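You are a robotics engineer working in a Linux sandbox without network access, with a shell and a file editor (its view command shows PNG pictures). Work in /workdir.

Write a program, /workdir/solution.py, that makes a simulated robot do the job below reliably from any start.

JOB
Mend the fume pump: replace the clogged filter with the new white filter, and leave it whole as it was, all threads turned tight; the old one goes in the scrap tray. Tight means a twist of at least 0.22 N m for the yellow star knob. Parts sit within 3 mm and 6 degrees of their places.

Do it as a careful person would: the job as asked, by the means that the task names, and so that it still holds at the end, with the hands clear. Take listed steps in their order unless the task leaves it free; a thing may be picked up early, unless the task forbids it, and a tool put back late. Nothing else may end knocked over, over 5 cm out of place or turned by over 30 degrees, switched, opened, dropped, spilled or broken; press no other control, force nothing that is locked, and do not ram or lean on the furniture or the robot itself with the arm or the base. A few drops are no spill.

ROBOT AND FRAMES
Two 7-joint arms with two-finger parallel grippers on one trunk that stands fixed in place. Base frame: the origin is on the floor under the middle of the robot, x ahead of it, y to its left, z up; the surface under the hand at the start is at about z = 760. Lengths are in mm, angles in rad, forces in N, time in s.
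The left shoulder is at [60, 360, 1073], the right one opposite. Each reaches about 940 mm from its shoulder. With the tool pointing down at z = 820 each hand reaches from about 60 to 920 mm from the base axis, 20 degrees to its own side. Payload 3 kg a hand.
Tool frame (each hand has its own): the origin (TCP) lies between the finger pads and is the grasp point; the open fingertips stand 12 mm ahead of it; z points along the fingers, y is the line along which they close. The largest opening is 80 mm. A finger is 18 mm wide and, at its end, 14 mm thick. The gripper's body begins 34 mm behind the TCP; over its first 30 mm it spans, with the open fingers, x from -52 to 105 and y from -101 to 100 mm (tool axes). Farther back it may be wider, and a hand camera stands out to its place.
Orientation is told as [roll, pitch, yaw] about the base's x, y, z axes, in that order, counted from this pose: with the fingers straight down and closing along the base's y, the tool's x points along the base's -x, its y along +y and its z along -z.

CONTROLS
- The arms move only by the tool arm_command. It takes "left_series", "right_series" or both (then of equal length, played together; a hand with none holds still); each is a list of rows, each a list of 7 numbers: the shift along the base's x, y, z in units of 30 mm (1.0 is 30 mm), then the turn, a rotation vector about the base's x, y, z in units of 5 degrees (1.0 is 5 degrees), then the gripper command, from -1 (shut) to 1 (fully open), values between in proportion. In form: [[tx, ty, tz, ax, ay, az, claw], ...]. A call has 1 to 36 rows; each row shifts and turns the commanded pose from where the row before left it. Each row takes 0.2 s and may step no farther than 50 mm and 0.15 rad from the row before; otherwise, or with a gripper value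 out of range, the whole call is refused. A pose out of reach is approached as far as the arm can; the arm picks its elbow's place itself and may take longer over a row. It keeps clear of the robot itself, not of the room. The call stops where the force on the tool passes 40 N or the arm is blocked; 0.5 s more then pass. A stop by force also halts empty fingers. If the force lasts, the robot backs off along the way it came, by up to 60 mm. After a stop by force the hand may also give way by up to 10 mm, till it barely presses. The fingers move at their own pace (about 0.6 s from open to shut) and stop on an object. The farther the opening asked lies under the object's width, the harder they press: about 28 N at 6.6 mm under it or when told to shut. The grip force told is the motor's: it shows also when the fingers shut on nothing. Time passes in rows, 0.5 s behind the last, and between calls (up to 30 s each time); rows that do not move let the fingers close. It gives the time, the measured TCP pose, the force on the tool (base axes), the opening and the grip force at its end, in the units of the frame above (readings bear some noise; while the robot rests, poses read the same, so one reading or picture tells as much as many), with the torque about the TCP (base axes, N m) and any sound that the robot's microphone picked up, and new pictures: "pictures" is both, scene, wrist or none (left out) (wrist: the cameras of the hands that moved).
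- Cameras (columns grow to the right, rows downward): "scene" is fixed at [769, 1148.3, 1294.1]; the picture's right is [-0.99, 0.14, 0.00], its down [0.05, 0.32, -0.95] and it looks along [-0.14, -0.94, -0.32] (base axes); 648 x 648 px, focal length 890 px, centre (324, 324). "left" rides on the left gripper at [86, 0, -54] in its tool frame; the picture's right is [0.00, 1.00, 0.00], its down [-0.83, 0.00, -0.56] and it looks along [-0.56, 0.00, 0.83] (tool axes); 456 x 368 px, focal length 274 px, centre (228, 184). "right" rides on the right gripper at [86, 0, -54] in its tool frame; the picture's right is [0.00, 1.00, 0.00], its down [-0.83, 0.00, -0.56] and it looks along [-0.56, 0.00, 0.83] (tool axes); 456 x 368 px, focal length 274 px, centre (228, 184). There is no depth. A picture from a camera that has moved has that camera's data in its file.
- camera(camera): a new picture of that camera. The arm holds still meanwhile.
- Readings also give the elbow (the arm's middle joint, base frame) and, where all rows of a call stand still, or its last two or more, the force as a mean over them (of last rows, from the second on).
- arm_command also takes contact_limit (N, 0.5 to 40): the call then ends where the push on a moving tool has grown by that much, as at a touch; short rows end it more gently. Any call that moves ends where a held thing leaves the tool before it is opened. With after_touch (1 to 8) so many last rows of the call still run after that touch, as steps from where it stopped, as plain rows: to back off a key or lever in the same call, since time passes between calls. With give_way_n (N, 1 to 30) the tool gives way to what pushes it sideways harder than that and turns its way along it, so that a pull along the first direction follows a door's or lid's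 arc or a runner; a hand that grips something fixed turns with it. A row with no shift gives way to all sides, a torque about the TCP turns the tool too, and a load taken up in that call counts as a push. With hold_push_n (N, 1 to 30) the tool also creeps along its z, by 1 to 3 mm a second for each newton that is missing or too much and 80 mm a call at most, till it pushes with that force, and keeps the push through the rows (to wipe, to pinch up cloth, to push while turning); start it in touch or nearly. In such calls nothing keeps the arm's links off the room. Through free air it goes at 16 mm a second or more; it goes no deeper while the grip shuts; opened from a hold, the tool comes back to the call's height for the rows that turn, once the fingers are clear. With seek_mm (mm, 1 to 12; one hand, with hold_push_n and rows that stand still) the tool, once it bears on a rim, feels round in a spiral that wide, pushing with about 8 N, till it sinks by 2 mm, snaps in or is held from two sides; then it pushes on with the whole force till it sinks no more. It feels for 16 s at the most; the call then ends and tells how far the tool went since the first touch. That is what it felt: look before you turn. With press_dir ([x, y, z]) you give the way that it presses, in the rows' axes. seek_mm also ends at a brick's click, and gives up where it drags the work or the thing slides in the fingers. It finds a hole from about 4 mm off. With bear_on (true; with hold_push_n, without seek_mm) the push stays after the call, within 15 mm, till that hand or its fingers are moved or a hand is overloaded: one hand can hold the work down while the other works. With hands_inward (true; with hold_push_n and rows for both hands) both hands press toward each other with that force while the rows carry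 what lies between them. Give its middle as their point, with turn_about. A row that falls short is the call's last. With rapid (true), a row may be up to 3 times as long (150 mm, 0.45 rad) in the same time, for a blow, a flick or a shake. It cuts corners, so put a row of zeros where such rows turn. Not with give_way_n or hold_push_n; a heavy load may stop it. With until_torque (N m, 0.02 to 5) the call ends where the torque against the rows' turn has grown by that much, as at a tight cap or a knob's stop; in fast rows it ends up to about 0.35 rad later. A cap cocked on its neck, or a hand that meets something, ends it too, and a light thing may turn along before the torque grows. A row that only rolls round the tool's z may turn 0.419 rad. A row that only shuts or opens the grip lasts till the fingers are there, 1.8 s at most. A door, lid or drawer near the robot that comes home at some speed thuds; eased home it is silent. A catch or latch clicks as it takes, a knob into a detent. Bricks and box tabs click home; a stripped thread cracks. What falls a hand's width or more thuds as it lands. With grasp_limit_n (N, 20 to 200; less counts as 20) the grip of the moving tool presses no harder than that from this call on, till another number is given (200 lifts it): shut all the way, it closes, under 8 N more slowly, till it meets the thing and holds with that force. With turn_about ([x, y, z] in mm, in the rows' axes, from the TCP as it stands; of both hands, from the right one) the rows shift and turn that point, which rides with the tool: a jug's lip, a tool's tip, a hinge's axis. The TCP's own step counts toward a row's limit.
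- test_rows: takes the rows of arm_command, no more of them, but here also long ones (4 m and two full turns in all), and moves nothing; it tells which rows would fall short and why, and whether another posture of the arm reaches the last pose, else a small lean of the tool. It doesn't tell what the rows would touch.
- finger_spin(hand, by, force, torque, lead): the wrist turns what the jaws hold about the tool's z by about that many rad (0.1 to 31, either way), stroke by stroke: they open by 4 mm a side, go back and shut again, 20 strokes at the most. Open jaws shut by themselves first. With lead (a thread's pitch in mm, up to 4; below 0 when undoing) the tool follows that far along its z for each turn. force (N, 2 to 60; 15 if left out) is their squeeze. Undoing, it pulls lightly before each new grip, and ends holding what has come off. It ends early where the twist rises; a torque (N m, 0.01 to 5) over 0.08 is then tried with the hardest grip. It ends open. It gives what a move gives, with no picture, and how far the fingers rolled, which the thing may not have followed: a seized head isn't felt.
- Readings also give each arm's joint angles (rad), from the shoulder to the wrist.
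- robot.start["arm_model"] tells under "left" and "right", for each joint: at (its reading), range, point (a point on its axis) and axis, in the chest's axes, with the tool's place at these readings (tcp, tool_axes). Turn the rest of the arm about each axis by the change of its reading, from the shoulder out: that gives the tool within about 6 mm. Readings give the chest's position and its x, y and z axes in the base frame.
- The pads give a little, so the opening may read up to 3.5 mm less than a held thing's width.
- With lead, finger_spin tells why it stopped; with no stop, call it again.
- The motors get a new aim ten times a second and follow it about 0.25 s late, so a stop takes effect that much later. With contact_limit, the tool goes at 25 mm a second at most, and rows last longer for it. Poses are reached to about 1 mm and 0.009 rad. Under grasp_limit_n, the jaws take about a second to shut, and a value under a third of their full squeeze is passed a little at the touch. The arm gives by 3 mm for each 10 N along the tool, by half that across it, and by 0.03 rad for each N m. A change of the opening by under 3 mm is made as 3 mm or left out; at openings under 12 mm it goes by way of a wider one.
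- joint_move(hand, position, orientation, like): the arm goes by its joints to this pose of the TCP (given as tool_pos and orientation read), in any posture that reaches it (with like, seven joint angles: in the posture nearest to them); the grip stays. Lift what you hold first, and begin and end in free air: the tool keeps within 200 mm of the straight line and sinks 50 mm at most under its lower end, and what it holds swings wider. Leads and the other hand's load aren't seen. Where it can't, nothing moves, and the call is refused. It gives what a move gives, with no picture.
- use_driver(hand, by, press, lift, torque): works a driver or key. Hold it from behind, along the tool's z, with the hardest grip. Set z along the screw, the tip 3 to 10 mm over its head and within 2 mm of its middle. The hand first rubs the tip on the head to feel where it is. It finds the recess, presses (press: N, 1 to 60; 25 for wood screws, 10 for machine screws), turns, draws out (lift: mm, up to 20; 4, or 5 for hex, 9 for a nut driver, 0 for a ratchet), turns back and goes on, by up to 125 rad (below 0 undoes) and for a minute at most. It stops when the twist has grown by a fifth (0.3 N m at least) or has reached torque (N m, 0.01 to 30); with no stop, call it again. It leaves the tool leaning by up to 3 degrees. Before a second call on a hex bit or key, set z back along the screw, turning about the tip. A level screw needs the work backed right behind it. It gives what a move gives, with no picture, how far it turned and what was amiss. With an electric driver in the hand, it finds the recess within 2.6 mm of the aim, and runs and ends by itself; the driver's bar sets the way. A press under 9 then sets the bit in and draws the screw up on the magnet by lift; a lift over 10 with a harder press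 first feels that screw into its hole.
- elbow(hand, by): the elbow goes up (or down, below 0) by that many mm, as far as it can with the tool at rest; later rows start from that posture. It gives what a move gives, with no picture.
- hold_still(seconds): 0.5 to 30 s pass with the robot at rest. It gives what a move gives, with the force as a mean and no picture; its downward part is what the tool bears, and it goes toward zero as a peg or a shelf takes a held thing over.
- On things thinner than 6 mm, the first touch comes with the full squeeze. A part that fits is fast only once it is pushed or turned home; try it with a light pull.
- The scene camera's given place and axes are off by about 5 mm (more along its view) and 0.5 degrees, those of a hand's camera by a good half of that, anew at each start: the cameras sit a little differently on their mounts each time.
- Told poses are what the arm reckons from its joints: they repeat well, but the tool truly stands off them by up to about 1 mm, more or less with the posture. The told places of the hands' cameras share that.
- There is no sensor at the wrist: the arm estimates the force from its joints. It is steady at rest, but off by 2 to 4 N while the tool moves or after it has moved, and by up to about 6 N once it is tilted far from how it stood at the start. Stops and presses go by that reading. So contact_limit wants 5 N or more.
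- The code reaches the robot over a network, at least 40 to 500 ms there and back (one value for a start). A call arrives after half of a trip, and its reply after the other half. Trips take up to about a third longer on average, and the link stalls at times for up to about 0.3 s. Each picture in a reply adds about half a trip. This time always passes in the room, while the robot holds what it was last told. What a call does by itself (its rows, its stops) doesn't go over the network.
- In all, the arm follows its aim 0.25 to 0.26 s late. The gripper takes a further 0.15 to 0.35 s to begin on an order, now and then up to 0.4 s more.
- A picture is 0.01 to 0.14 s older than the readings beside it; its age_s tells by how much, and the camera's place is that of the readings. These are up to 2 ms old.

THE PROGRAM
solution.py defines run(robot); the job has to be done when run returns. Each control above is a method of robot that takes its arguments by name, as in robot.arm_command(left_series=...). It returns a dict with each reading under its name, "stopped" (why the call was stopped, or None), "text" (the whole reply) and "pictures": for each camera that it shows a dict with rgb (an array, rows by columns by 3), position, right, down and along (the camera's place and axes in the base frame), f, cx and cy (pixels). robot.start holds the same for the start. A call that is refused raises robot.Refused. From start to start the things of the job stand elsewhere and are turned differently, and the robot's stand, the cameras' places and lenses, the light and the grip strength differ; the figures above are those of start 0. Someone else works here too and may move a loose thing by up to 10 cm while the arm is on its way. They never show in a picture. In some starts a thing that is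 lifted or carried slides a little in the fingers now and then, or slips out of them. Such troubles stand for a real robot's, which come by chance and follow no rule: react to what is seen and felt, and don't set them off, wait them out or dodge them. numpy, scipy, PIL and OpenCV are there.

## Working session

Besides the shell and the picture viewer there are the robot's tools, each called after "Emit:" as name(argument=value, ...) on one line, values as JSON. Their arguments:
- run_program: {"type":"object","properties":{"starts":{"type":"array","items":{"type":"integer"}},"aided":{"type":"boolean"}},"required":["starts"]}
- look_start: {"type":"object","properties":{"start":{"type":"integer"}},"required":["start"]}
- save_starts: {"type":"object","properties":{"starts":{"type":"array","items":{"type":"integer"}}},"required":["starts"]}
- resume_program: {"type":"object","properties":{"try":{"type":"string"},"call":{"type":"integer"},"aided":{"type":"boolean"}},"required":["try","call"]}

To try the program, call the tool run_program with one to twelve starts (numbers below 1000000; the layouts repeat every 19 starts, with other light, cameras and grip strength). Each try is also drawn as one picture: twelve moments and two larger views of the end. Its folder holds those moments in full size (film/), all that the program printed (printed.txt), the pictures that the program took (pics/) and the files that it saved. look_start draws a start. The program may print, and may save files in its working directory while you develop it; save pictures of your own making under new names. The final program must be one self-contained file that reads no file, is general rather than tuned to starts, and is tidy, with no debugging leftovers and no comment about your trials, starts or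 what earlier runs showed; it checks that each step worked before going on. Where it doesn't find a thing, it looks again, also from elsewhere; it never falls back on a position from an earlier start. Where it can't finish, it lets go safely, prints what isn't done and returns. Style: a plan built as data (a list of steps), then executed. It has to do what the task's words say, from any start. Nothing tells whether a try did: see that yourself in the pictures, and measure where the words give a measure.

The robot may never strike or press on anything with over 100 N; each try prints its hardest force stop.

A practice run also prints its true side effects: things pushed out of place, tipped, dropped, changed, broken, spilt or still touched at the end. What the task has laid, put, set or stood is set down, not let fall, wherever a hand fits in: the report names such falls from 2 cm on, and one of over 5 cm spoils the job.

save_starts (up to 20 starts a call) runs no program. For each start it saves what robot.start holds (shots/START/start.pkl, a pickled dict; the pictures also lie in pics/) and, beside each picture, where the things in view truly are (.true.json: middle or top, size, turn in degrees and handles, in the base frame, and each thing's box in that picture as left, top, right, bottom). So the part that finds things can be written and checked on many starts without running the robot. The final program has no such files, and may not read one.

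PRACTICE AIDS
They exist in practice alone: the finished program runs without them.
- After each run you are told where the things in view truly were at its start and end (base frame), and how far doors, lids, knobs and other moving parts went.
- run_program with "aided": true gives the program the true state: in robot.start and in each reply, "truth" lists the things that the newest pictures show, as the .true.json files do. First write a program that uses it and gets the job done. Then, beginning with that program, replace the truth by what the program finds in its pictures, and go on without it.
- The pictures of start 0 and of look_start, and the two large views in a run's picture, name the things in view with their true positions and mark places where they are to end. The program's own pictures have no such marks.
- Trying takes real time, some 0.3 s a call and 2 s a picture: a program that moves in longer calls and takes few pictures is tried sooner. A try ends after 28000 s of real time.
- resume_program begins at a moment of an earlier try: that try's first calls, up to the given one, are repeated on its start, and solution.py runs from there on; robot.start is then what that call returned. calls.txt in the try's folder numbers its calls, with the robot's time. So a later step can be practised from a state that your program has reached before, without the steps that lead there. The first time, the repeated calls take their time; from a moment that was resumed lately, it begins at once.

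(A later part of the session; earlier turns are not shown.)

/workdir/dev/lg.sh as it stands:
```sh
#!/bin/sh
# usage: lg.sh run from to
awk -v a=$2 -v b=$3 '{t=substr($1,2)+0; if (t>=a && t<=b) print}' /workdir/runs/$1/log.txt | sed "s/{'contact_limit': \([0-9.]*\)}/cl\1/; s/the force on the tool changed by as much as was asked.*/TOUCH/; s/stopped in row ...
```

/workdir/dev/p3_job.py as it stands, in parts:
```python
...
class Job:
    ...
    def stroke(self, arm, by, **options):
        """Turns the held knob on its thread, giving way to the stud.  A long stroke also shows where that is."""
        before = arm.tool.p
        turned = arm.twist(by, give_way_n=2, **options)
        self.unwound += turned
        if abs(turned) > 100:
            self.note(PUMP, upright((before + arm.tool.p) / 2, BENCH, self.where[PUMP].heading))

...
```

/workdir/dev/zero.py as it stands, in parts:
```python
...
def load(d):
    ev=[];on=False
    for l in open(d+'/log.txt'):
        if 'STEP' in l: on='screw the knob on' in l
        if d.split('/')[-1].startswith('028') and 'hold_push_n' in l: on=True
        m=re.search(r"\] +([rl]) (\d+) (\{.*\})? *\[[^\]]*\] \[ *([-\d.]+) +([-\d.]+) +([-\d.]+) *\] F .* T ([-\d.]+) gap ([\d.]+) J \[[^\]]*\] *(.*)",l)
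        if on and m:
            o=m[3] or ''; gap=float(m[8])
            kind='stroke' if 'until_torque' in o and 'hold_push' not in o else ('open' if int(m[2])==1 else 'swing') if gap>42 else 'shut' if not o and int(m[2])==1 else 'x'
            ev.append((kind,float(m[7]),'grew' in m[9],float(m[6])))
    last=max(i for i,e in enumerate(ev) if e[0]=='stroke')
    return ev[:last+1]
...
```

```bash
cd /workdir/dev; ./lg.sh 030_start365 440 640 200 | sed 's/J \[[^]]*\]//; s/give_way_n/gw/; s/until_torque/ut/' | cut -c1-135; python3 zero.py 029 030
```

```text
[440.5 #184] pic 41 right [736.3,20.5,949.3] gap 30.9
[440.5 #184] seek_held knob [735.1 20.3 944. ] head -160 tilt 0.1 r=0.85 (0.6s) 
[442.4 #185] r 1 [736.2,20.9,936.9] [ 0.1 0.1 -160.3] F [-1.1,-0.3,-0.3] T 0.15 gap 30.9  e[-0.3 0.9 -0.1] 
[444.4 #186] r 6 cl7.0 [736.6,19.9,923.0] [ 0.2 0.1 -160.3] F [0.2,0.1,-0.1] T 0.1 gap 30.9  row6 TOUCH
[445.8 #187] r 26 {'gw': 2,'hold_push_n': 4,'ut': 0.35} [736.7,19.9,922.9] [ 0.2 0.1 -163.8] F [-0.7,2.6,0.6] T 0.31 gap 30.9  row3 TOR
[447.3 #188] r 10 cl6 [736.7,19.9,923.0] [ 0.2 0.1 -163.8] F [-1.8,1.9,-1.4] T 0.31 gap 30.9  row4 TOUCH
[448.3 #189] r 1 [736.7,19.9,923.0] [ 0.2 0.1 -163.8] F [-0.9,2.4,-0.4] T 0.31 gap 30.9  e[0. 0. 0.1] 
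[449.5 #190] r 12 {'gw': 2,'ut': 0.35} [736.7,19.8,922.9] [ 0.1 0. -167. ] F [-0.7,0.7,0.6] T 0.06 gap 30.9  row3 TORQUE
[450.7 #191] r 2 {'ut': 0.35} [736.7,19.7,922.9] [ 0.1 0. -170.9] F [-0.5,0.6,-0.6] T 0.1 gap 30.9  
[454.4 #192] r 11 {'gw': 2,'ut': 0.35} [734.2,20.3,922.0] [ 0.1 0. -41.2] F [0.1,3.2,-3.2] T 0.27 gap 30.9  
[456.2 #193] r 1 [734.2,20.3,922.1] [ 0.1 0. -41.4] F [-2.2,0.8,-1.0] T 0.25 gap 47.9  e[0. 0. 0.1] 
[459.5 #194] r 12 [735.6,18.7,924.2] [ 0.1 0. -160.6] F [-1.3,0.4,0.1] T 0.11 gap 47.9  e[ 0.2 -1.2 0.8] 
[461.4 #195] r 1 [734.8,19.0,924.5] [ -0.1 0. -160.7] F [-2.5,3.0,-0.2] T 0.02 gap 30.6  e[-0.7 -0.3 0.7] 
[465.3 #196] r 12 {'gw': 2,'ut': 0.35} [735.6,18.9,923.8] [ -0.2 0. -40.7] F [-3.7,-4.4,0.0] T 0.03 gap 30.5  
[466.9 #197] r 1 [735.7,18.9,924.0] [ -0.1 0. -40.8] F [-0.1,0.0,-1.8] T -0.16 gap 47.5  e[0.1 0. 0.2] 
[470.1 #198] r 12 [734.9,20.6,922.7] [ -0.3 0.1 -159.9] F [-1.2,1.3,-0.5] T -0.06 gap 47.5  e[-0.4 1.2 -0.1] 
[472.0 #199] r 1 [735.7,19.1,923.3] [ -0.2 0. -160.3] F [-0.3,-0.7,-0.2] T -0.09 gap 30.6  e[ 0.6 -0.9 0.6] 
[473.5 #200] r 12 {'gw': 2,'ut': 0.35} [735.7,18.9,923.2] [ -0.1 0.1 173.6] F [-0.3,-1.6,-0.1] T -0.03 gap 30.6  row4 TORQUE
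[474.6 #201] r 2 {'ut': 0.35} [735.7,18.9,923.2] [ -0.1 0.1 169.7] F [-0.1,0.9,-1.0] T -0.04 gap 30.6  
[479.2 #202] r 11 {'gw': 2,'ut': 0.35} [735.0,19.3,922.3] [ -0.2 -0.1 -40.8] F [0.7,2.9,0.0] T 0.13 gap 30.6  
[480.5 #203] r 1 [735.0,19.4,923.6] [ -0.3 -0.3 -40.7] F [-0.3,2.5,-0.8] T 0.01 gap 47.6  e[0. 0.1 1.3] 
[483.7 #204] r 12 [735.2,19.4,923.5] [ -0.2 0. -160.2] F [-0.9,1.8,0.5] T 0.22 gap 47.6  e[-0.1 0.1 1.4] 
[485.5 #205] r 1 [735.3,19.2,922.5] [ -0.2 -0.2 -160.5] F [-1.3,0.9,0.4] T 0.1 gap 30.6  e[ 0. -0.1 -0.3] 
[490.5 #206] r 12 {'gw': 2,'ut': 0.35} [735.3,19.2,921.8] [ 0.2 -0.7 -41.2] F [-4.7,-0.3,0.2] T -0.01 gap 30.6  
[491.8 #207] r 1 [736.0,18.9,922.8] [ 0.2 -0.7 -40.7] F [-0.9,0.9,-1.0] T 0.08 gap 47.6  e[ 0.7 -0.3 1. ] 
[495.0 #208] r 12 [735.2,19.5,922.3] [ 0.3 0.2 -160.5] F [0.0,2.5,-0.2] T -0.03 gap 47.6  e[-0.1 0.3 0.9] 
[496.9 #209] r 1 [735.5,18.8,921.9] [ 0.3 0.2 -160.9] F [-0.2,2.2,-0.6] T 0.12 gap 30.5  e[ 0.2 -0.6 0. ] 
[498.2 #210] r 12 {'gw': 2,'ut': 0.35} [735.6,18.8,921.8] [ 0.3 0.2 -171.4] F [-0.4,0.8,-0.4] T 0.03 gap 30.6  row3 TORQUE
[499.6 #211] r 2 {'ut': 0.35} [735.6,18.8,921.8] [ 0.3 0.2 -175. ] F [-1.0,1.0,-0.9] T 0.04 gap 30.5  row2 TORQUE
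[500.8 #212] r 2 {'ut': 0.35} [735.6,18.8,921.8] [ 0.2 0.1 -179. ] F [-1.6,1.0,-0.8] T -0.06 gap 30.6  
[504.4 #213] r 11 {'gw': 2,'ut': 0.35} [735.7,19.0,921.1] [ 0.6 -1.4 -41.1] F [-1.4,2.8,-0.5] T 0.04 gap 30.5  
[506.2 #214] r 1 [735.8,19.1,921.3] [ 0.6 -1.4 -41. ] F [-0.4,2.3,-0.8] T 0.12 gap 47.5  e[0.1 0.1 0.2] 
[509.5 #215] r 12 [735.5,19.0,922.3] [ 1.3 0.7 -160.5] F [0.2,0.5,-0.2] T 0.08 gap 47.5  e[ 0. -0.1 1.5] 
[511.4 #216] r 1 [735.4,18.8,922.3] [ 1.3 0.5 -160.7] F [0.0,1.6,-0.2] T 0.08 gap 30.7  e[-0.1 -0.2 0.8] 
[512.6 #217] r 12 {'gw': 2,'ut': 0.35} [735.4,18.8,922.3] [ 1.3 0.4 -162.7] F [0.1,1.9,0.0] T -0.01 gap 30.7  row2 TORQUE
[513.7 #218] r 2 {'ut': 0.35} [735.4,18.8,922.2] [ 1.1 0.4 -162.7] F [-0.3,1.1,0.1] T -0.13 gap 30.7  row2 TORQUE
[514.9 #219] r 2 {'ut': 0.35} [735.4,18.8,922.2] [ 1. 0.3 -163.1] F [-1.1,1.0,-0.9] T 0.16 gap 30.6  row2 TORQUE
[516.2 #220] r 2 {'ut': 0.35} [735.4,18.8,922.2] [ 1. 0.3 -166. ] F [-0.9,1.1,0.3] T 0.09 gap 30.6  row2 TORQUE
[517.4 #221] r 2 {'ut': 0.35} [735.4,18.8,922.2] [ 0.9 0.3 -166. ] F [-0.6,0.3,-0.2] T 0.18 gap 30.6  row2 TORQUE
[518.6 #222] r 2 {'ut': 0.35} [735.4,18.8,922.1] [ 0.8 0.3 -166.3] F [-0.2,0.9,-0.8] T 0.13 gap 30.6  row2 TORQUE
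[519.9 #223] r 2 {'ut': 0.35} [735.4,18.8,922.1] [ 0.8 0.3 -166.6] F [-1.2,0.9,-0.6] T 0.12 gap 30.6  row2 TORQUE
[521.2 #224] r 2 {'ut': 0.35} [735.4,18.8,922.1] [ 0.7 0.3 -168.6] F [-0.4,1.2,-0.9] T 0.05 gap 30.6  row2 TORQUE
[522.4 #225] r 2 {'ut': 0.35} [735.4,18.8,922.1] [ 0.7 0.3 -168.6] F [-1.6,0.2,0.1] T -0.04 gap 30.6  row2 TORQUE
[523.6 #226] r 2 {'ut': 0.35} [735.4,18.8,922.1] [ 0.6 0.3 -168.4] F [-1.6,1.2,0.6] T 0.04 gap 30.6  row2 TORQUE
[525.0 #227] r 2 {'ut': 0.35} [735.4,18.8,922.1] [ 0.5 0.3 -172.5] F [-1.8,1.9,1.0] T -0.07 gap 30.6  row2 TORQUE
[526.2 #228] r 2 {'ut': 0.35} [735.4,18.8,922.0] [ 0.5 0.2 -172.5] F [-1.7,2.0,1.9] T 0.28 gap 30.6  row2 TORQUE
[527.5 #229] r 2 {'ut': 0.35} [735.4,18.8,922.0] [ 0.5 0.2 -173.6] F [0.2,1.3,0.7] T -0.04 gap 30.6  row2 TORQUE
[527.5 #229] PRINT Trouble with the step 'screw the knob on tight': the knob does not come tight.
[527.5 #229] STEP screw the knob on tight
[528.8 #230] r 11 {'gw': 2,'ut': 0.35} [735.3,18.8,922.0] [ 0.5 0.2 178.7] F [-0.4,2.1,-0.1] T 0.16 gap 30.6  row3 TORQUE
[529.9 #231] r 2 {'ut': 0.35} [735.4,18.8,922.0] [ 0.4 0.1 174.6] F [-0.7,2.3,-0.4] T 0.07 gap 30.6  
[530.9 #232] r 11 {'gw': 2,'ut': 0.35} [735.4,18.8,922.0] [ 0.4 0. 174.5] F [-0.4,1.7,0.0] T 0.08 gap 30.6  row1 TORQUE
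[532.1 #233] r 2 {'ut': 0.35} [735.4,18.7,922.0] [ 0.3 0.1 170.6] F [2.6,5.1,0.0] T 0.27 gap 30.6  
[533.2 #234] r 2 {'ut': 0.35} [735.4,18.7,922.0] [ 0.3 0.1 166.4] F [0.7,0.8,0.6] T -0.11 gap 30.6  
[536.7 #235] r 11 {'gw': 2,'ut': 0.35} [735.9,18.5,921.5] [ 0.5 0. -41. ] F [-0.8,-1.5,0.4] T 0.04 gap 30.6  
[538.0 #236] r 1 [735.1,19.8,922.4] [ 0. 0. -40.8] F [0.0,2.6,0.4] T -0.08 gap 47.6  e[-0.8 1.3 0.9] 
[541.2 #237] r 12 [735.4,19.1,920.8] [ 0. 0.2 -160.5] F [-1.3,1.4,1.2] T 0.14 gap 47.6  e[-0.2 0.3 0.7] 
[543.0 #238] r 1 [735.7,18.7,920.7] [ 0. 0.1 -160.8] F [-2.2,-0.9,1.7] T 0.12 gap 30.5  e[ 0.2 -0.3 0.2] 
[547.5 #239] r 12 {'gw': 2,'ut': 0.35} [735.6,18.6,920.0] [ 0. 0.2 -40.8] F [-2.3,-0.8,0.4] T -0.02 gap 30.5  
[548.9 #240] r 1 [735.7,18.7,920.1] [ -0.2 0.6 -40.7] F [-0.9,-0.1,0.5] T -0.1 gap 47.5  e[0.1 0.1 0.1] 
[552.0 #241] r 12 [735.9,18.4,919.4] [ -0.1 0.1 -160.4] F [-0.3,1.2,-1.2] T 0.16 gap 47.5  e[ 0.3 -0.3 -0. ] 
[553.9 #242] r 1 [735.8,18.6,919.5] [ -0.1 0. -160.8] F [0.0,0.4,-1.3] T 0.14 gap 30.5  e[0. 0. 0.1] 
[555.0 #243] r 2 {'gw': 2,'ut': 0.35} [735.9,18.5,919.5] [ -0.1 0. 178.9] F [0.1,1.2,-0.3] T 0.03 gap 30.5  
[556.2 #244] r 2 {'gw': 2,'ut': 0.35} [735.9,18.5,919.4] [ -0.1 0. 159.3] F [0.2,1.1,-0.9] T -0.02 gap 30.5  
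[557.4 #245] r 2 {'gw': 2,'ut': 0.35} [735.8,18.4,919.3] [ -0.1 0. 139.3] F [-1.0,0.1,-0.1] T -0.22 gap 30.5  
[558.6 #246] r 2 {'gw': 2,'ut': 0.35} [735.8,18.4,919.3] [ -0.1 0. 119.4] F [1.4,2.4,-0.9] T 0.12 gap 30.5  
[559.8 #247] r 2 {'gw': 2,'ut': 0.35} [735.7,18.4,919.2] [-0.1 0. 99.1] F [-1.9,-0.9,0.1] T 0.12 gap 30.5  
[561.0 #248] r 2 {'gw': 2,'ut': 0.35} [735.7,18.4,919.2] [-0.1 0. 79.3] F [-2.2,-0.9,-0.9] T -0.01 gap 30.5  
[562.1 #249] r 2 {'gw': 2,'ut': 0.35} [735.6,18.4,919.1] [-0.1 0.1 59.2] F [-2.5,0.2,-0.7] T -0.03 gap 30.5  
[563.3 #250] r 2 {'gw': 2,'ut': 0.35} [735.6,18.4,919.1] [-0.1 0. 39.1] F [-2.0,2.1,-0.1] T -0.02 gap 30.5  
[564.5 #251] r 2 {'gw': 2,'ut': 0.35} [735.5,18.5,919.0] [-0.1 0. 19.2] F [0.2,0.8,-0.9] T -0.01 gap 30.5  
[565.7 #252] r 2 {'gw': 2,'ut': 0.35} [735.5,18.5,919.0] [-0.1 0. -0.8] F [1.7,2.6,-0.8] T -0.03 gap 30.5  
[567.0 #253] r 2 {'gw': 2,'ut': 0.35} [735.5,18.6,918.9] [ -0.1 0. -20.7] F [-2.0,-0.1,-0.5] T 0.01 gap 30.5  
[568.1 #254] r 2 {'gw': 2,'ut': 0.35} [735.2,18.7,918.9] [ 0. -0.1 -40.9] F [3.1,2.5,-0.1] T 0.15 gap 30.5  
[569.3 #255] r 1 [735.8,19.0,919.7] [ 0.5 0.2 -40.9] F [-0.1,1.7,-0.6] T -0.04 gap 47.5  e[0.6 0.3 0.8] 
[572.5 #256] r 12 [736.1,18.3,918.8] [ 0.3 -0.3 -160.3] F [0.7,2.4,0.3] T -0.04 gap 47.5  e[ 0.5 -0.4 0. ] 
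[574.4 #257] r 1 [735.8,18.8,918.6] [ 0.2 -0.4 -160.5] F [0.9,2.3,-0.2] T 0.04 gap 30.5  e[-0.1 0.3 -0.2] 
[575.5 #258] r 2 {'ut': 0.35} [735.7,18.4,918.8] [ 0.1 -0.2 -164.7] F [2.0,3.8,0.1] T 0.06 gap 30.5  
[576.8 #259] r 2 {'gw': 2,'ut': 0.35} [736.0,18.4,918.7] [ 0.1 -0.3 175.2] F [-4.2,-0.6,0.6] T -0.07 gap 30.5  
[578.4 #260] r 2 {'gw': 2,'ut': 0.35} [736.0,18.2,918.6] [ 0. -0.3 155.3] F [-0.5,1.4,-1.0] T -0.01 gap 30.5  row2 TORQUE
[579.5 #261] r 2 {'ut': 0.35} [735.9,18.2,918.6] [ 0. -0.2 151.6] F [1.0,1.7,0.0] T 0.15 gap 30.5  
[580.7 #262] r 2 {'ut': 0.35} [735.9,18.2,918.6] [ 0. -0.2 147.5] F [2.2,1.4,0.1] T 0.16 gap 30.5  
[581.8 #263] r 2 {'ut': 0.35} [735.9,18.2,918.6] [ 0. -0.2 143.6] F [2.3,2.0,0.0] T 0.06 gap 30.5  
[583.1 #264] r 2 {'gw': 2,'ut': 0.35} [735.9,18.1,918.5] [ 0. -0.2 123.4] F [-3.1,-1.0,-0.4] T 0.02 gap 30.5  
[584.3 #265] r 2 {'gw': 2,'ut': 0.35} [735.7,18.1,918.5] [ 0. -0.1 103.2] F [-1.9,1.3,-0.3] T 0.12 gap 30.5  
[585.6 #266] r 2 {'gw': 2,'ut': 0.35} [735.6,18.0,918.4] [-0.1 -0.2 83.4] F [-0.4,1.6,0.6] T 0.11 gap 30.5  
[586.8 #267] r 2 {'gw': 2,'ut': 0.35} [735.5,18.1,918.4] [-0.1 -0.1 63.2] F [-1.8,-0.1,-1.4] T -0.12 gap 30.5  
[588.1 #268] r 2 {'gw': 2,'ut': 0.35} [735.8,18.1,918.4] [ 0. 0. 43.6] F [-4.4,-0.6,0.5] T 0.24 gap 30.5  
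[589.2 #269] r 2 {'ut': 0.35} [735.6,18.2,918.4] [ 0. 0. 39.6] F [-3.5,-0.1,-0.5] T 0.09 gap 30.5  
[590.3 #270] r 2 {'ut': 0.35} [735.4,18.2,918.3] [-0.1 -0.1 35.5] F [-0.6,1.4,-1.2] T -0.06 gap 30.5  
[591.5 #271] r 2 {'gw': 2,'ut': 0.35} [735.4,18.3,918.3] [-0.1 -0.1 15.3] F [-2.8,2.2,-0.9] T 0.03 gap 30.5  
[592.7 #272] r 2 {'gw': 2,'ut': 0.35} [735.4,18.5,918.2] [-0.1 -0.1 -4.6] F [-2.6,0.7,-0.1] T 0.14 gap 30.5  
[593.9 #273] r 2 {'gw': 2,'ut': 0.35} [735.4,18.6,918.1] [ -0.1 0. -24.4] F [0.2,2.5,0.4] T 0.07 gap 30.5  
[595.0 #274] r 2 {'gw': 2,'ut': 0.35} [735.4,18.7,918.1] [ -0.1 -0.1 -40.7] F [1.5,4.0,-0.5] T 0.05 gap 30.5  
[596.4 #275] r 1 [735.9,18.3,919.5] [ 0.3 0. -40.7] F [-0.3,1.4,-0.9] T 0.02 gap 47.5  e[ 0.5 -0.4 1.4] 
[599.5 #276] r 12 [735.2,18.6,917.8] [ 0.3 0.2 -160.4] F [-0.5,1.9,-1.1] T 0.11 gap 47.5  e[-0.4 -0.1 -0.3] 
[601.4 #277] r 1 [735.2,18.5,918.3] [ 0.3 0.2 -160.8] F [-0.6,1.5,-0.4] T -0.07 gap 30.5  e[-0.2 -0.2 0.3] 
[602.7 #278] r 2 {'gw': 2,'ut': 0.35} [735.2,18.5,918.2] [ 0.3 0.1 -175.9] F [-1.6,0.6,0.1] T 0.03 gap 30.5  row2 TORQUE
[604.3 #279] r 2 {'ut': 0.35} [735.2,18.5,918.2] [ 0.3 0.2 -179.4] F [0.7,1.9,-0.4] T -0.02 gap 30.5  row2 TORQUE
[605.4 #280] r 2 {'ut': 0.35} [735.2,18.6,918.2] [ 0.3 0.2 176.9] F [-0.9,0.9,0.3] T 0.19 gap 30.5  
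[606.6 #281] r 2 {'ut': 0.35} [735.2,18.6,918.2] [ 0.1 0.1 172.8] F [0.0,4.3,-0.3] T 0.17 gap 30.5  
[608.1 #282] r 2 {'ut': 0.35} [735.3,18.5,918.2] [ 0. -0.2 168.9] F [0.6,3.2,0.4] T 0.17 gap 30.5  
[609.4 #283] r 2 {'gw': 2,'ut': 0.35} [735.3,18.1,918.2] [ 0. -0.2 149.4] F [-0.1,-0.6,0.0] T 0.66 gap 30.5  
[610.6 #284] r 2 {'ut': 0.35} [735.1,17.6,918.2] [ 0.1 0.2 145.4] F [0.7,0.3,-0.1] T 0.54 gap 30.6  
[612.6 #285] r 1 [735.3,17.6,918.2] [ 0. 0.2 145.3] F [-0.6,1.3,-0.1] T 0.26 gap 47.5  e[ 0.1 -0.2 0. ] 
[613.7 #286] r 2 [734.9,18.0,963.7] [ -0.1 0.2 144.8] F [0.6,0.9,-0.8] T -0.11 gap 47.5  e[-0.4 0.3 0.5] 
[614.6 #287] pic 42 right [735.0,18.0,963.4] gap 47.5
[614.6 #287] seek_near fume pump [735.5 18. 835.5] head -2 tilt 0.0 r=0.68 (0.0s) 
[614.6 #287] seek_near knob [736.1 17.1 911.7] head 145 tilt 0.0 r=0.60 (0.3s) 
[619.9 #288] r 20 [428.9,-479.2,1088.6] [-0.1 -0.1 -0.4] F [-0.4,1.6,-0.5] T 0.04 gap 47.5  e[-1.1 0.8 -1.4] 
[619.9 #288] PRINT The pump is mended.
free level: mean/sd/min/max -0.0 0.06 -0.14 0.11
open 0.008 0.033 -0.05 0.07
swing -0.004 0.041 -0.09 0.06
shut 0.013 0.04 -0.07 0.11
idle24 0.007 0.03 -0.06 0.06
allstrokes 0.021 0.015 -0.0 0.06
last2 over free, lowest: [0.4  0.41 0.42 0.45 0.46 0.48 0.5  0.54] [353 354 360 368 367 358 371 355] median 0.57
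last4 over free, lowest: [0.34 0.35 0.35 0.36 0.4  0.42 0.42 0.42] [731 357 365 356 363 354 353 360] median 0.44
```

```bash
cd /workdir/dev; ls; wc -l p*.py; cat build.sh; cat p2_motion.py
```

```text
build.sh
clean.py
drift.py
e1.py
e10.py
e11.py
e12.py
e2.py
e3.py
e4.py
e5.py
e6.py
e7.py
e8.py
e9.py
ed.py
lg.sh
lib0.py
margins.py
mock.py
mont.py
old
p1_old.py
p1_vision.py
p2_motion.py
p2_v1.py
p3_job.py
p3_v1.py
p9_dev.py
pk.py
run0.py
sh.py
sh2.py
t1.py
t10.py
t11.py
t12.py
t13.py
t14.py
t15.py
t16.py
t17.py
t18.py
t19.py
t2.py
t20.py
t21.py
t22.py
t23.py
t24.py
t25.py
t26.py
t27.py
t28.py
t29.py
t3.py
t30.py
t31.py
t32.py
t33.py
t34.py
t35.py
t36.py
t4.py
t5.py
t6.py
t7.py
t8.py
t9.py
tight.py
util.py
vt.py
zero.py
   534 p1_old.py
   574 p1_vision.py
   251 p2_motion.py
   146 p2_v1.py
   658 p3_job.py
   489 p3_v1.py
    69 p9_dev.py
    13 pk.py
  2734 total
#!/bin/sh
cd /workdir/dev
cat p1_vision.py p2_motion.py p3_job.py > clean.py
if [ "$1" = clean ]; then cp clean.py ../solution.py; else cat clean.py p9_dev.py $1 > ../solution.py; fi
python3 -c "import ast;ast.parse(open('/workdir/solution.py').read())" && wc -l ../solution.py


# ---------------------------------------------------------------- the arms

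class Trouble(Exception):
    """Something has gone wrong that is worth another try."""


POINTING_DOWN = np.diag([-1.0, 1.0, -1.0])
CAMERA = np.array([86.0, 0.0, -54.0])
HAND_BODY = np.array([(-52, -101, -200), (105, 101, -34)])
FINGERTIP = 12.0
SHOULDER_SPAN, ARM_SPAN, WRIST_SPAN = 88.0, 711.0, 207.0
USUAL_POSTURE = [0.0, -0.4, 0.0, 2.3, 0.0, 1.2, 0.2]


def righting_lean(in_hand):
    """The lean at which a part with this pose in the tool's frame stands upright."""
    return np.degrees(np.arctan2(-in_hand.R[0, 2], -in_hand.R[2, 2]))


def bearable(lean, z):
    """The lean nearest to the given one at which the hand's body clears the bench, its tool point at height z."""
    sides, depth = np.abs(HAND_BODY[:, 0]), -HAND_BODY[1, 2]
    drop = np.maximum((BENCH + 8 - z) / np.hypot(sides, depth), -1)
    back, forth = np.degrees(np.arccos(drop) - np.arctan2(sides, depth))
    return np.clip(lean, -min(back, 55), min(forth, 48))


@dataclass
class Stance:
    """How the tool stands: its point, its yaw, and its lean about the line along which it closes."""
    p: np.ndarray
    yaw: float
    lean: float

    @property
    def pose(self):
        return Pose(turn(UP, self.yaw) @ turn((0, -1, 0), self.lean) @ POINTING_DOWN, self.p)

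    @property
    def underside(self):
        """Points along the lower edges of the hand's body."""
        return self.pose.place(grid(HAND_BODY[:, 0], np.linspace(*HAND_BODY[:, 1], 9), HAND_BODY[1:, 2]))

    def tips_over(self, z):
        """This stance, raised so far that no corner of a fingertip is under height z."""
        return self.raised(max(z - self.pose.place(grid((-9, 9), (0,), (FINGERTIP,)))[:, 2].min(), 0))

    def backed_off(self, by):
        return replace(self, p=self.pose.place(-by * UP))

    def raised(self, by):
        return replace(self, p=self.p + by * UP)

    def at_least(self, z):
        return self.raised(max(z - self.p[2], 0))

    def towards(self, goal, step):
        """Stances on the straight way to a goal, one for each row."""
        count = max(1, int(np.ceil(max(np.linalg.norm(goal.p - self.p) / step,
                                       np.hypot(goal.yaw - self.yaw, goal.lean - self.lean) / 7.5))))
        return [Stance(*row) for row in zip(*(np.linspace(a, b, count + 1)[1:] for a, b in
                                              ((self.p, goal.p), (self.yaw, goal.yaw), (self.lean, goal.lean))))]

    def clearance(self, points, box):
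        """How near a box in the tool's frame comes to any of the points when it goes down to this stance."""
        local = np.concatenate([self.raised(z).pose.local(points) for z in (0, 15, 30, 45, 60)])
        return np.linalg.norm(local - np.clip(local, *box), axis=1).min(initial=np.inf)


class Arm:
    def __init__(self, robot, side):
        self.robot, self.side, self.readings = robot, side, robot.start
        self.sense = 1 if side == "right" else -1
        self.shoulder = np.array([60.0, -360.0 * self.sense, 1073.0])
        self.home = Stance(np.array([430.0, -480.0 * self.sense, 1090.0]), 0.0, 0.0)
        self.aim = self.tool   # the commanded pose, from which the next row counts, as well as it can be told
        self.opening = 80.0
        self.back = 900.0      # the x beyond which the hand does not go, to keep clear of the back of the bench
        self.mount = np.zeros(6)
        self.held = None       # the part between the fingers
        self.in_hand = None    # its pose in the tool's frame
        self.by_foot = False   # whether it was taken upside down
        self.idle = [0.0]      # the twist read each time that the hand had just let go

    def read(self, name):
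        return np.array(self.readings[f"{self.side}_{name}"], float)

    @property
    def tool(self):
        return Pose(Rotation.from_euler("xyz", self.read("orientation")).as_matrix() @ POINTING_DOWN,
                    self.read("tool_pos"))

    @property
    def stance(self):
        """The stance aimed at; the wrist joint tells which whole turn the yaw is in."""
        _, closing, along = self.aim.R.T
        yaw, lean = np.degrees(np.arctan2((-closing[0], along @ np.cross(closing, UP)), (closing[1], -along[2])))
        rough = self.bearing(self.aim.p) + self.sense * (12 - np.degrees(self.read("joint angles")[6]))
        return Stance(self.aim.p, rough + wrap(yaw - rough), lean)

    @property
    def load(self):
        """The pose of the held part."""
        return self.tool @ self.in_hand

    @property
    def foot(self):
        """The height of the held part's lowest point."""
        return lowest(self.held, self.load)

    def bearing(self, place):
        return direction(place - self.shoulder)

    def yaws(self, place):
        """The yaws that the wrist allows over a place, in rising order."""
        return np.sort(self.bearing(place) + self.sense * np.arange(-70, 171, 10))

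    def within_reach(self, stance):
        """The stance itself if the arm can and may take it, else the nearest one towards the shoulder."""
        beyond = max(stance.p[0], stance.backed_off(WRIST_SPAN).p[0], self.back) - self.back
        stance = replace(stance, p=stance.p - (beyond, 0, 0))
        wrist = stance.backed_off(WRIST_SPAN).p - self.shoulder
        excess = np.hypot(*wrist[:2]) - SHOULDER_SPAN - np.sqrt(ARM_SPAN ** 2 - wrist[2] ** 2)
        return replace(stance, p=stance.p - max(excess, 0) * unit(at_height(wrist, 0)))

    def reaches(self, *stances):
        return all(apart(self.within_reach(stance).p, stance.p) < 0.01 for stance in stances)

    def watching(self, place, z, yaw=None, lean=0.0, slant=24.0):
        """A stance at height z whose camera sees a place at that slant, or the nearest one in reach."""
        stance = Stance(at_height(place, z), self.bearing(place) if yaw is None else yaw, lean)
        camera = stance.pose.place(CAMERA)
        ahead = (camera[2] - place[2]) * np.tan(np.radians(slant)) * turn(UP, stance.yaw)[:, 0]
        return self.within_reach(replace(stance, p=stance.p + at_height(place - camera - ahead, 0)))

    def carrying(self, place, yaw):
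        """The stance in which the held part rests at a place, as upright as the hand can bring it there."""
        neck = self.held.drums[1].low * UP
        stance = Stance(place + neck, yaw, bearable(righting_lean(self.in_hand), place[2] + self.held.grip_height))
        stance.p -= stance.pose.R @ self.in_hand.place(neck)
        return stance.raised(place[2] - lowest(self.held, stance.pose @ self.in_hand))

    def command(self, control, **arguments):
        try:
            self.readings = getattr(self.robot, control)(**arguments)
        except self.robot.Refused as refusal:
            raise Trouble(f"the robot refused a move ({refusal})") from refusal

    @property
    def wound_up(self):
        """Whether the shoulder's joints have turned so far against each other that they may reach their ends."""
        return abs(self.read("joint angles")[2]) > 1.2

    def unwind(self):
        self.command("joint_move", hand=self.side, position=self.read("tool_pos").tolist(),
                     orientation=self.read("orientation").tolist(), like=USUAL_POSTURE)
        self.aim = self.tool

    def send(self, poses, pictures="none", **options):
        """Makes one call that goes through the poses, one a row."""
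        start, goal = self.aim, poses[-1]
        claw = self.opening / 40 - 1
        rows = [[*(b.p - a.p) / 30, *Rotation.from_matrix(b.R @ a.R.T).as_rotvec(degrees=True) / 5, claw]
                for a, b in zip([start, *poses], poses)]
        self.command("arm_command", **{f"{self.side}_series": np.array(rows).tolist()}, pictures=pictures, **options)
        if self.stopped and "contact_limit" in options:
            way = unit(goal.p - start.p)
            goal = Pose(goal.R, start.p + way * (way @ (self.tool.p - start.p)))
        elif self.stopped or options.keys() & {"give_way_n", "hold_push_n"}:
            goal = self.tool
        self.aim = goal.halfway(self.tool) if np.linalg.norm(goal.p - self.tool.p) < 5 else self.tool
        if self.has_lost_hold():
            raise Trouble(f"the {self.held.name} has slipped out of the fingers")

    @property
    def stopped(self):
        return self.readings["stopped"]

    def has_lost_hold(self):
        return self.held is not None and (self.read("finger_gap") < self.held.width(self.by_foot) - 7
                                          or "left the tool" in (self.stopped or ""))

    def play(self, stances, **options):
        """Goes through the stances, one a row, unless the robot stops on the way."""
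        for first in range(0, len(stances), 36):
            self.send([stance.pose for stance in stances[first:first + 36]], **options)
            if self.stopped:
                break

    def move(self, *goals):
        """Goes through free air by way of the goals."""
        path = [self.stance]
        for goal in goals:
            path += path[-1].towards(goal, 35 if self.held else 40) + [goal]
        path = [self.within_reach(stance) for stance in path[1:-1]]
        self.play(path)
        if self.stopped or np.linalg.norm(self.tool.p - path[-1].p) > 6:
            raise Trouble(f"the {self.side} hand did not get through")

    def feel(self, z, below=0.0, force=7.0, step=4.0):
        """Goes slowly to height z and so far below it, but only up to a firm touch.  Tells whether it got to z."""
        sense = np.sign(z - below - self.aim.p[2])
        for _ in range(5):
            start, before = self.stance, self.tool.p[2]
            self.play(start.towards(start.raised(z - below - start.p[2]), step), contact_limit=force)
            if sense * (z - self.tool.p[2]) < 2.5:
                return True
            if sense * (self.tool.p[2] - before) < 1.5:
                break
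        return False

    def twist(self, by, start=None, rate=23.0, **options):
        """Turns about the upright through the tool point, so far a row.  Gives the angle that it got round."""
        start = start or self.stance
        start, rate = (replace(start, lean=0.0), rate) if abs(start.lean) < 1.5 else (start, min(rate, 7.5))
        angles = np.linspace(0, by, 1 + int(np.ceil(abs(by) / rate)))[1:]
        self.play(self.stance.towards(start, 20) + [replace(start, yaw=start.yaw + angle) for angle in angles],
                  **options)
        return self.stance.yaw - start.yaw

    def settle(self, pictures="none"):
        self.send([self.aim], pictures)

    def jaws(self, opening):
        self.opening = min(opening, 80.0)
        self.settle()
        if self.stopped:   # a stop halts the fingers too
            self.settle()

    def grip(self, part, pose, by_foot=False):
        """Shuts the jaws on a part, which they square up and centre."""
        self.jaws(0)
        if abs(self.read("finger_gap") - part.width(by_foot)) > 5:
            self.jaws(self.read("finger_gap") + 16)
            raise Trouble(f"the fingers did not get hold of the {part.name}")
        local = self.tool.inverse() @ pose
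        axis = local.R[:, 2]
        R = Rotation.from_rotvec(np.cross(axis, unit(axis * (1, 0, 1)))).as_matrix()
        self.in_hand = Pose(R @ local.R, (R @ local.p) * (1, 0, 1))
        self.held, self.by_foot = part, by_foot

    def let_go(self):
        width, self.held = self.held.width(self.by_foot), None
        self.jaws(width + 16)
        self.idle.append(self.read("ft_torque")[2])

    def look(self):
        self.settle(pictures="wrist")
        return View(self.readings["pictures"][self.side], self.tool, self.read("finger_gap"), self.mount)
```

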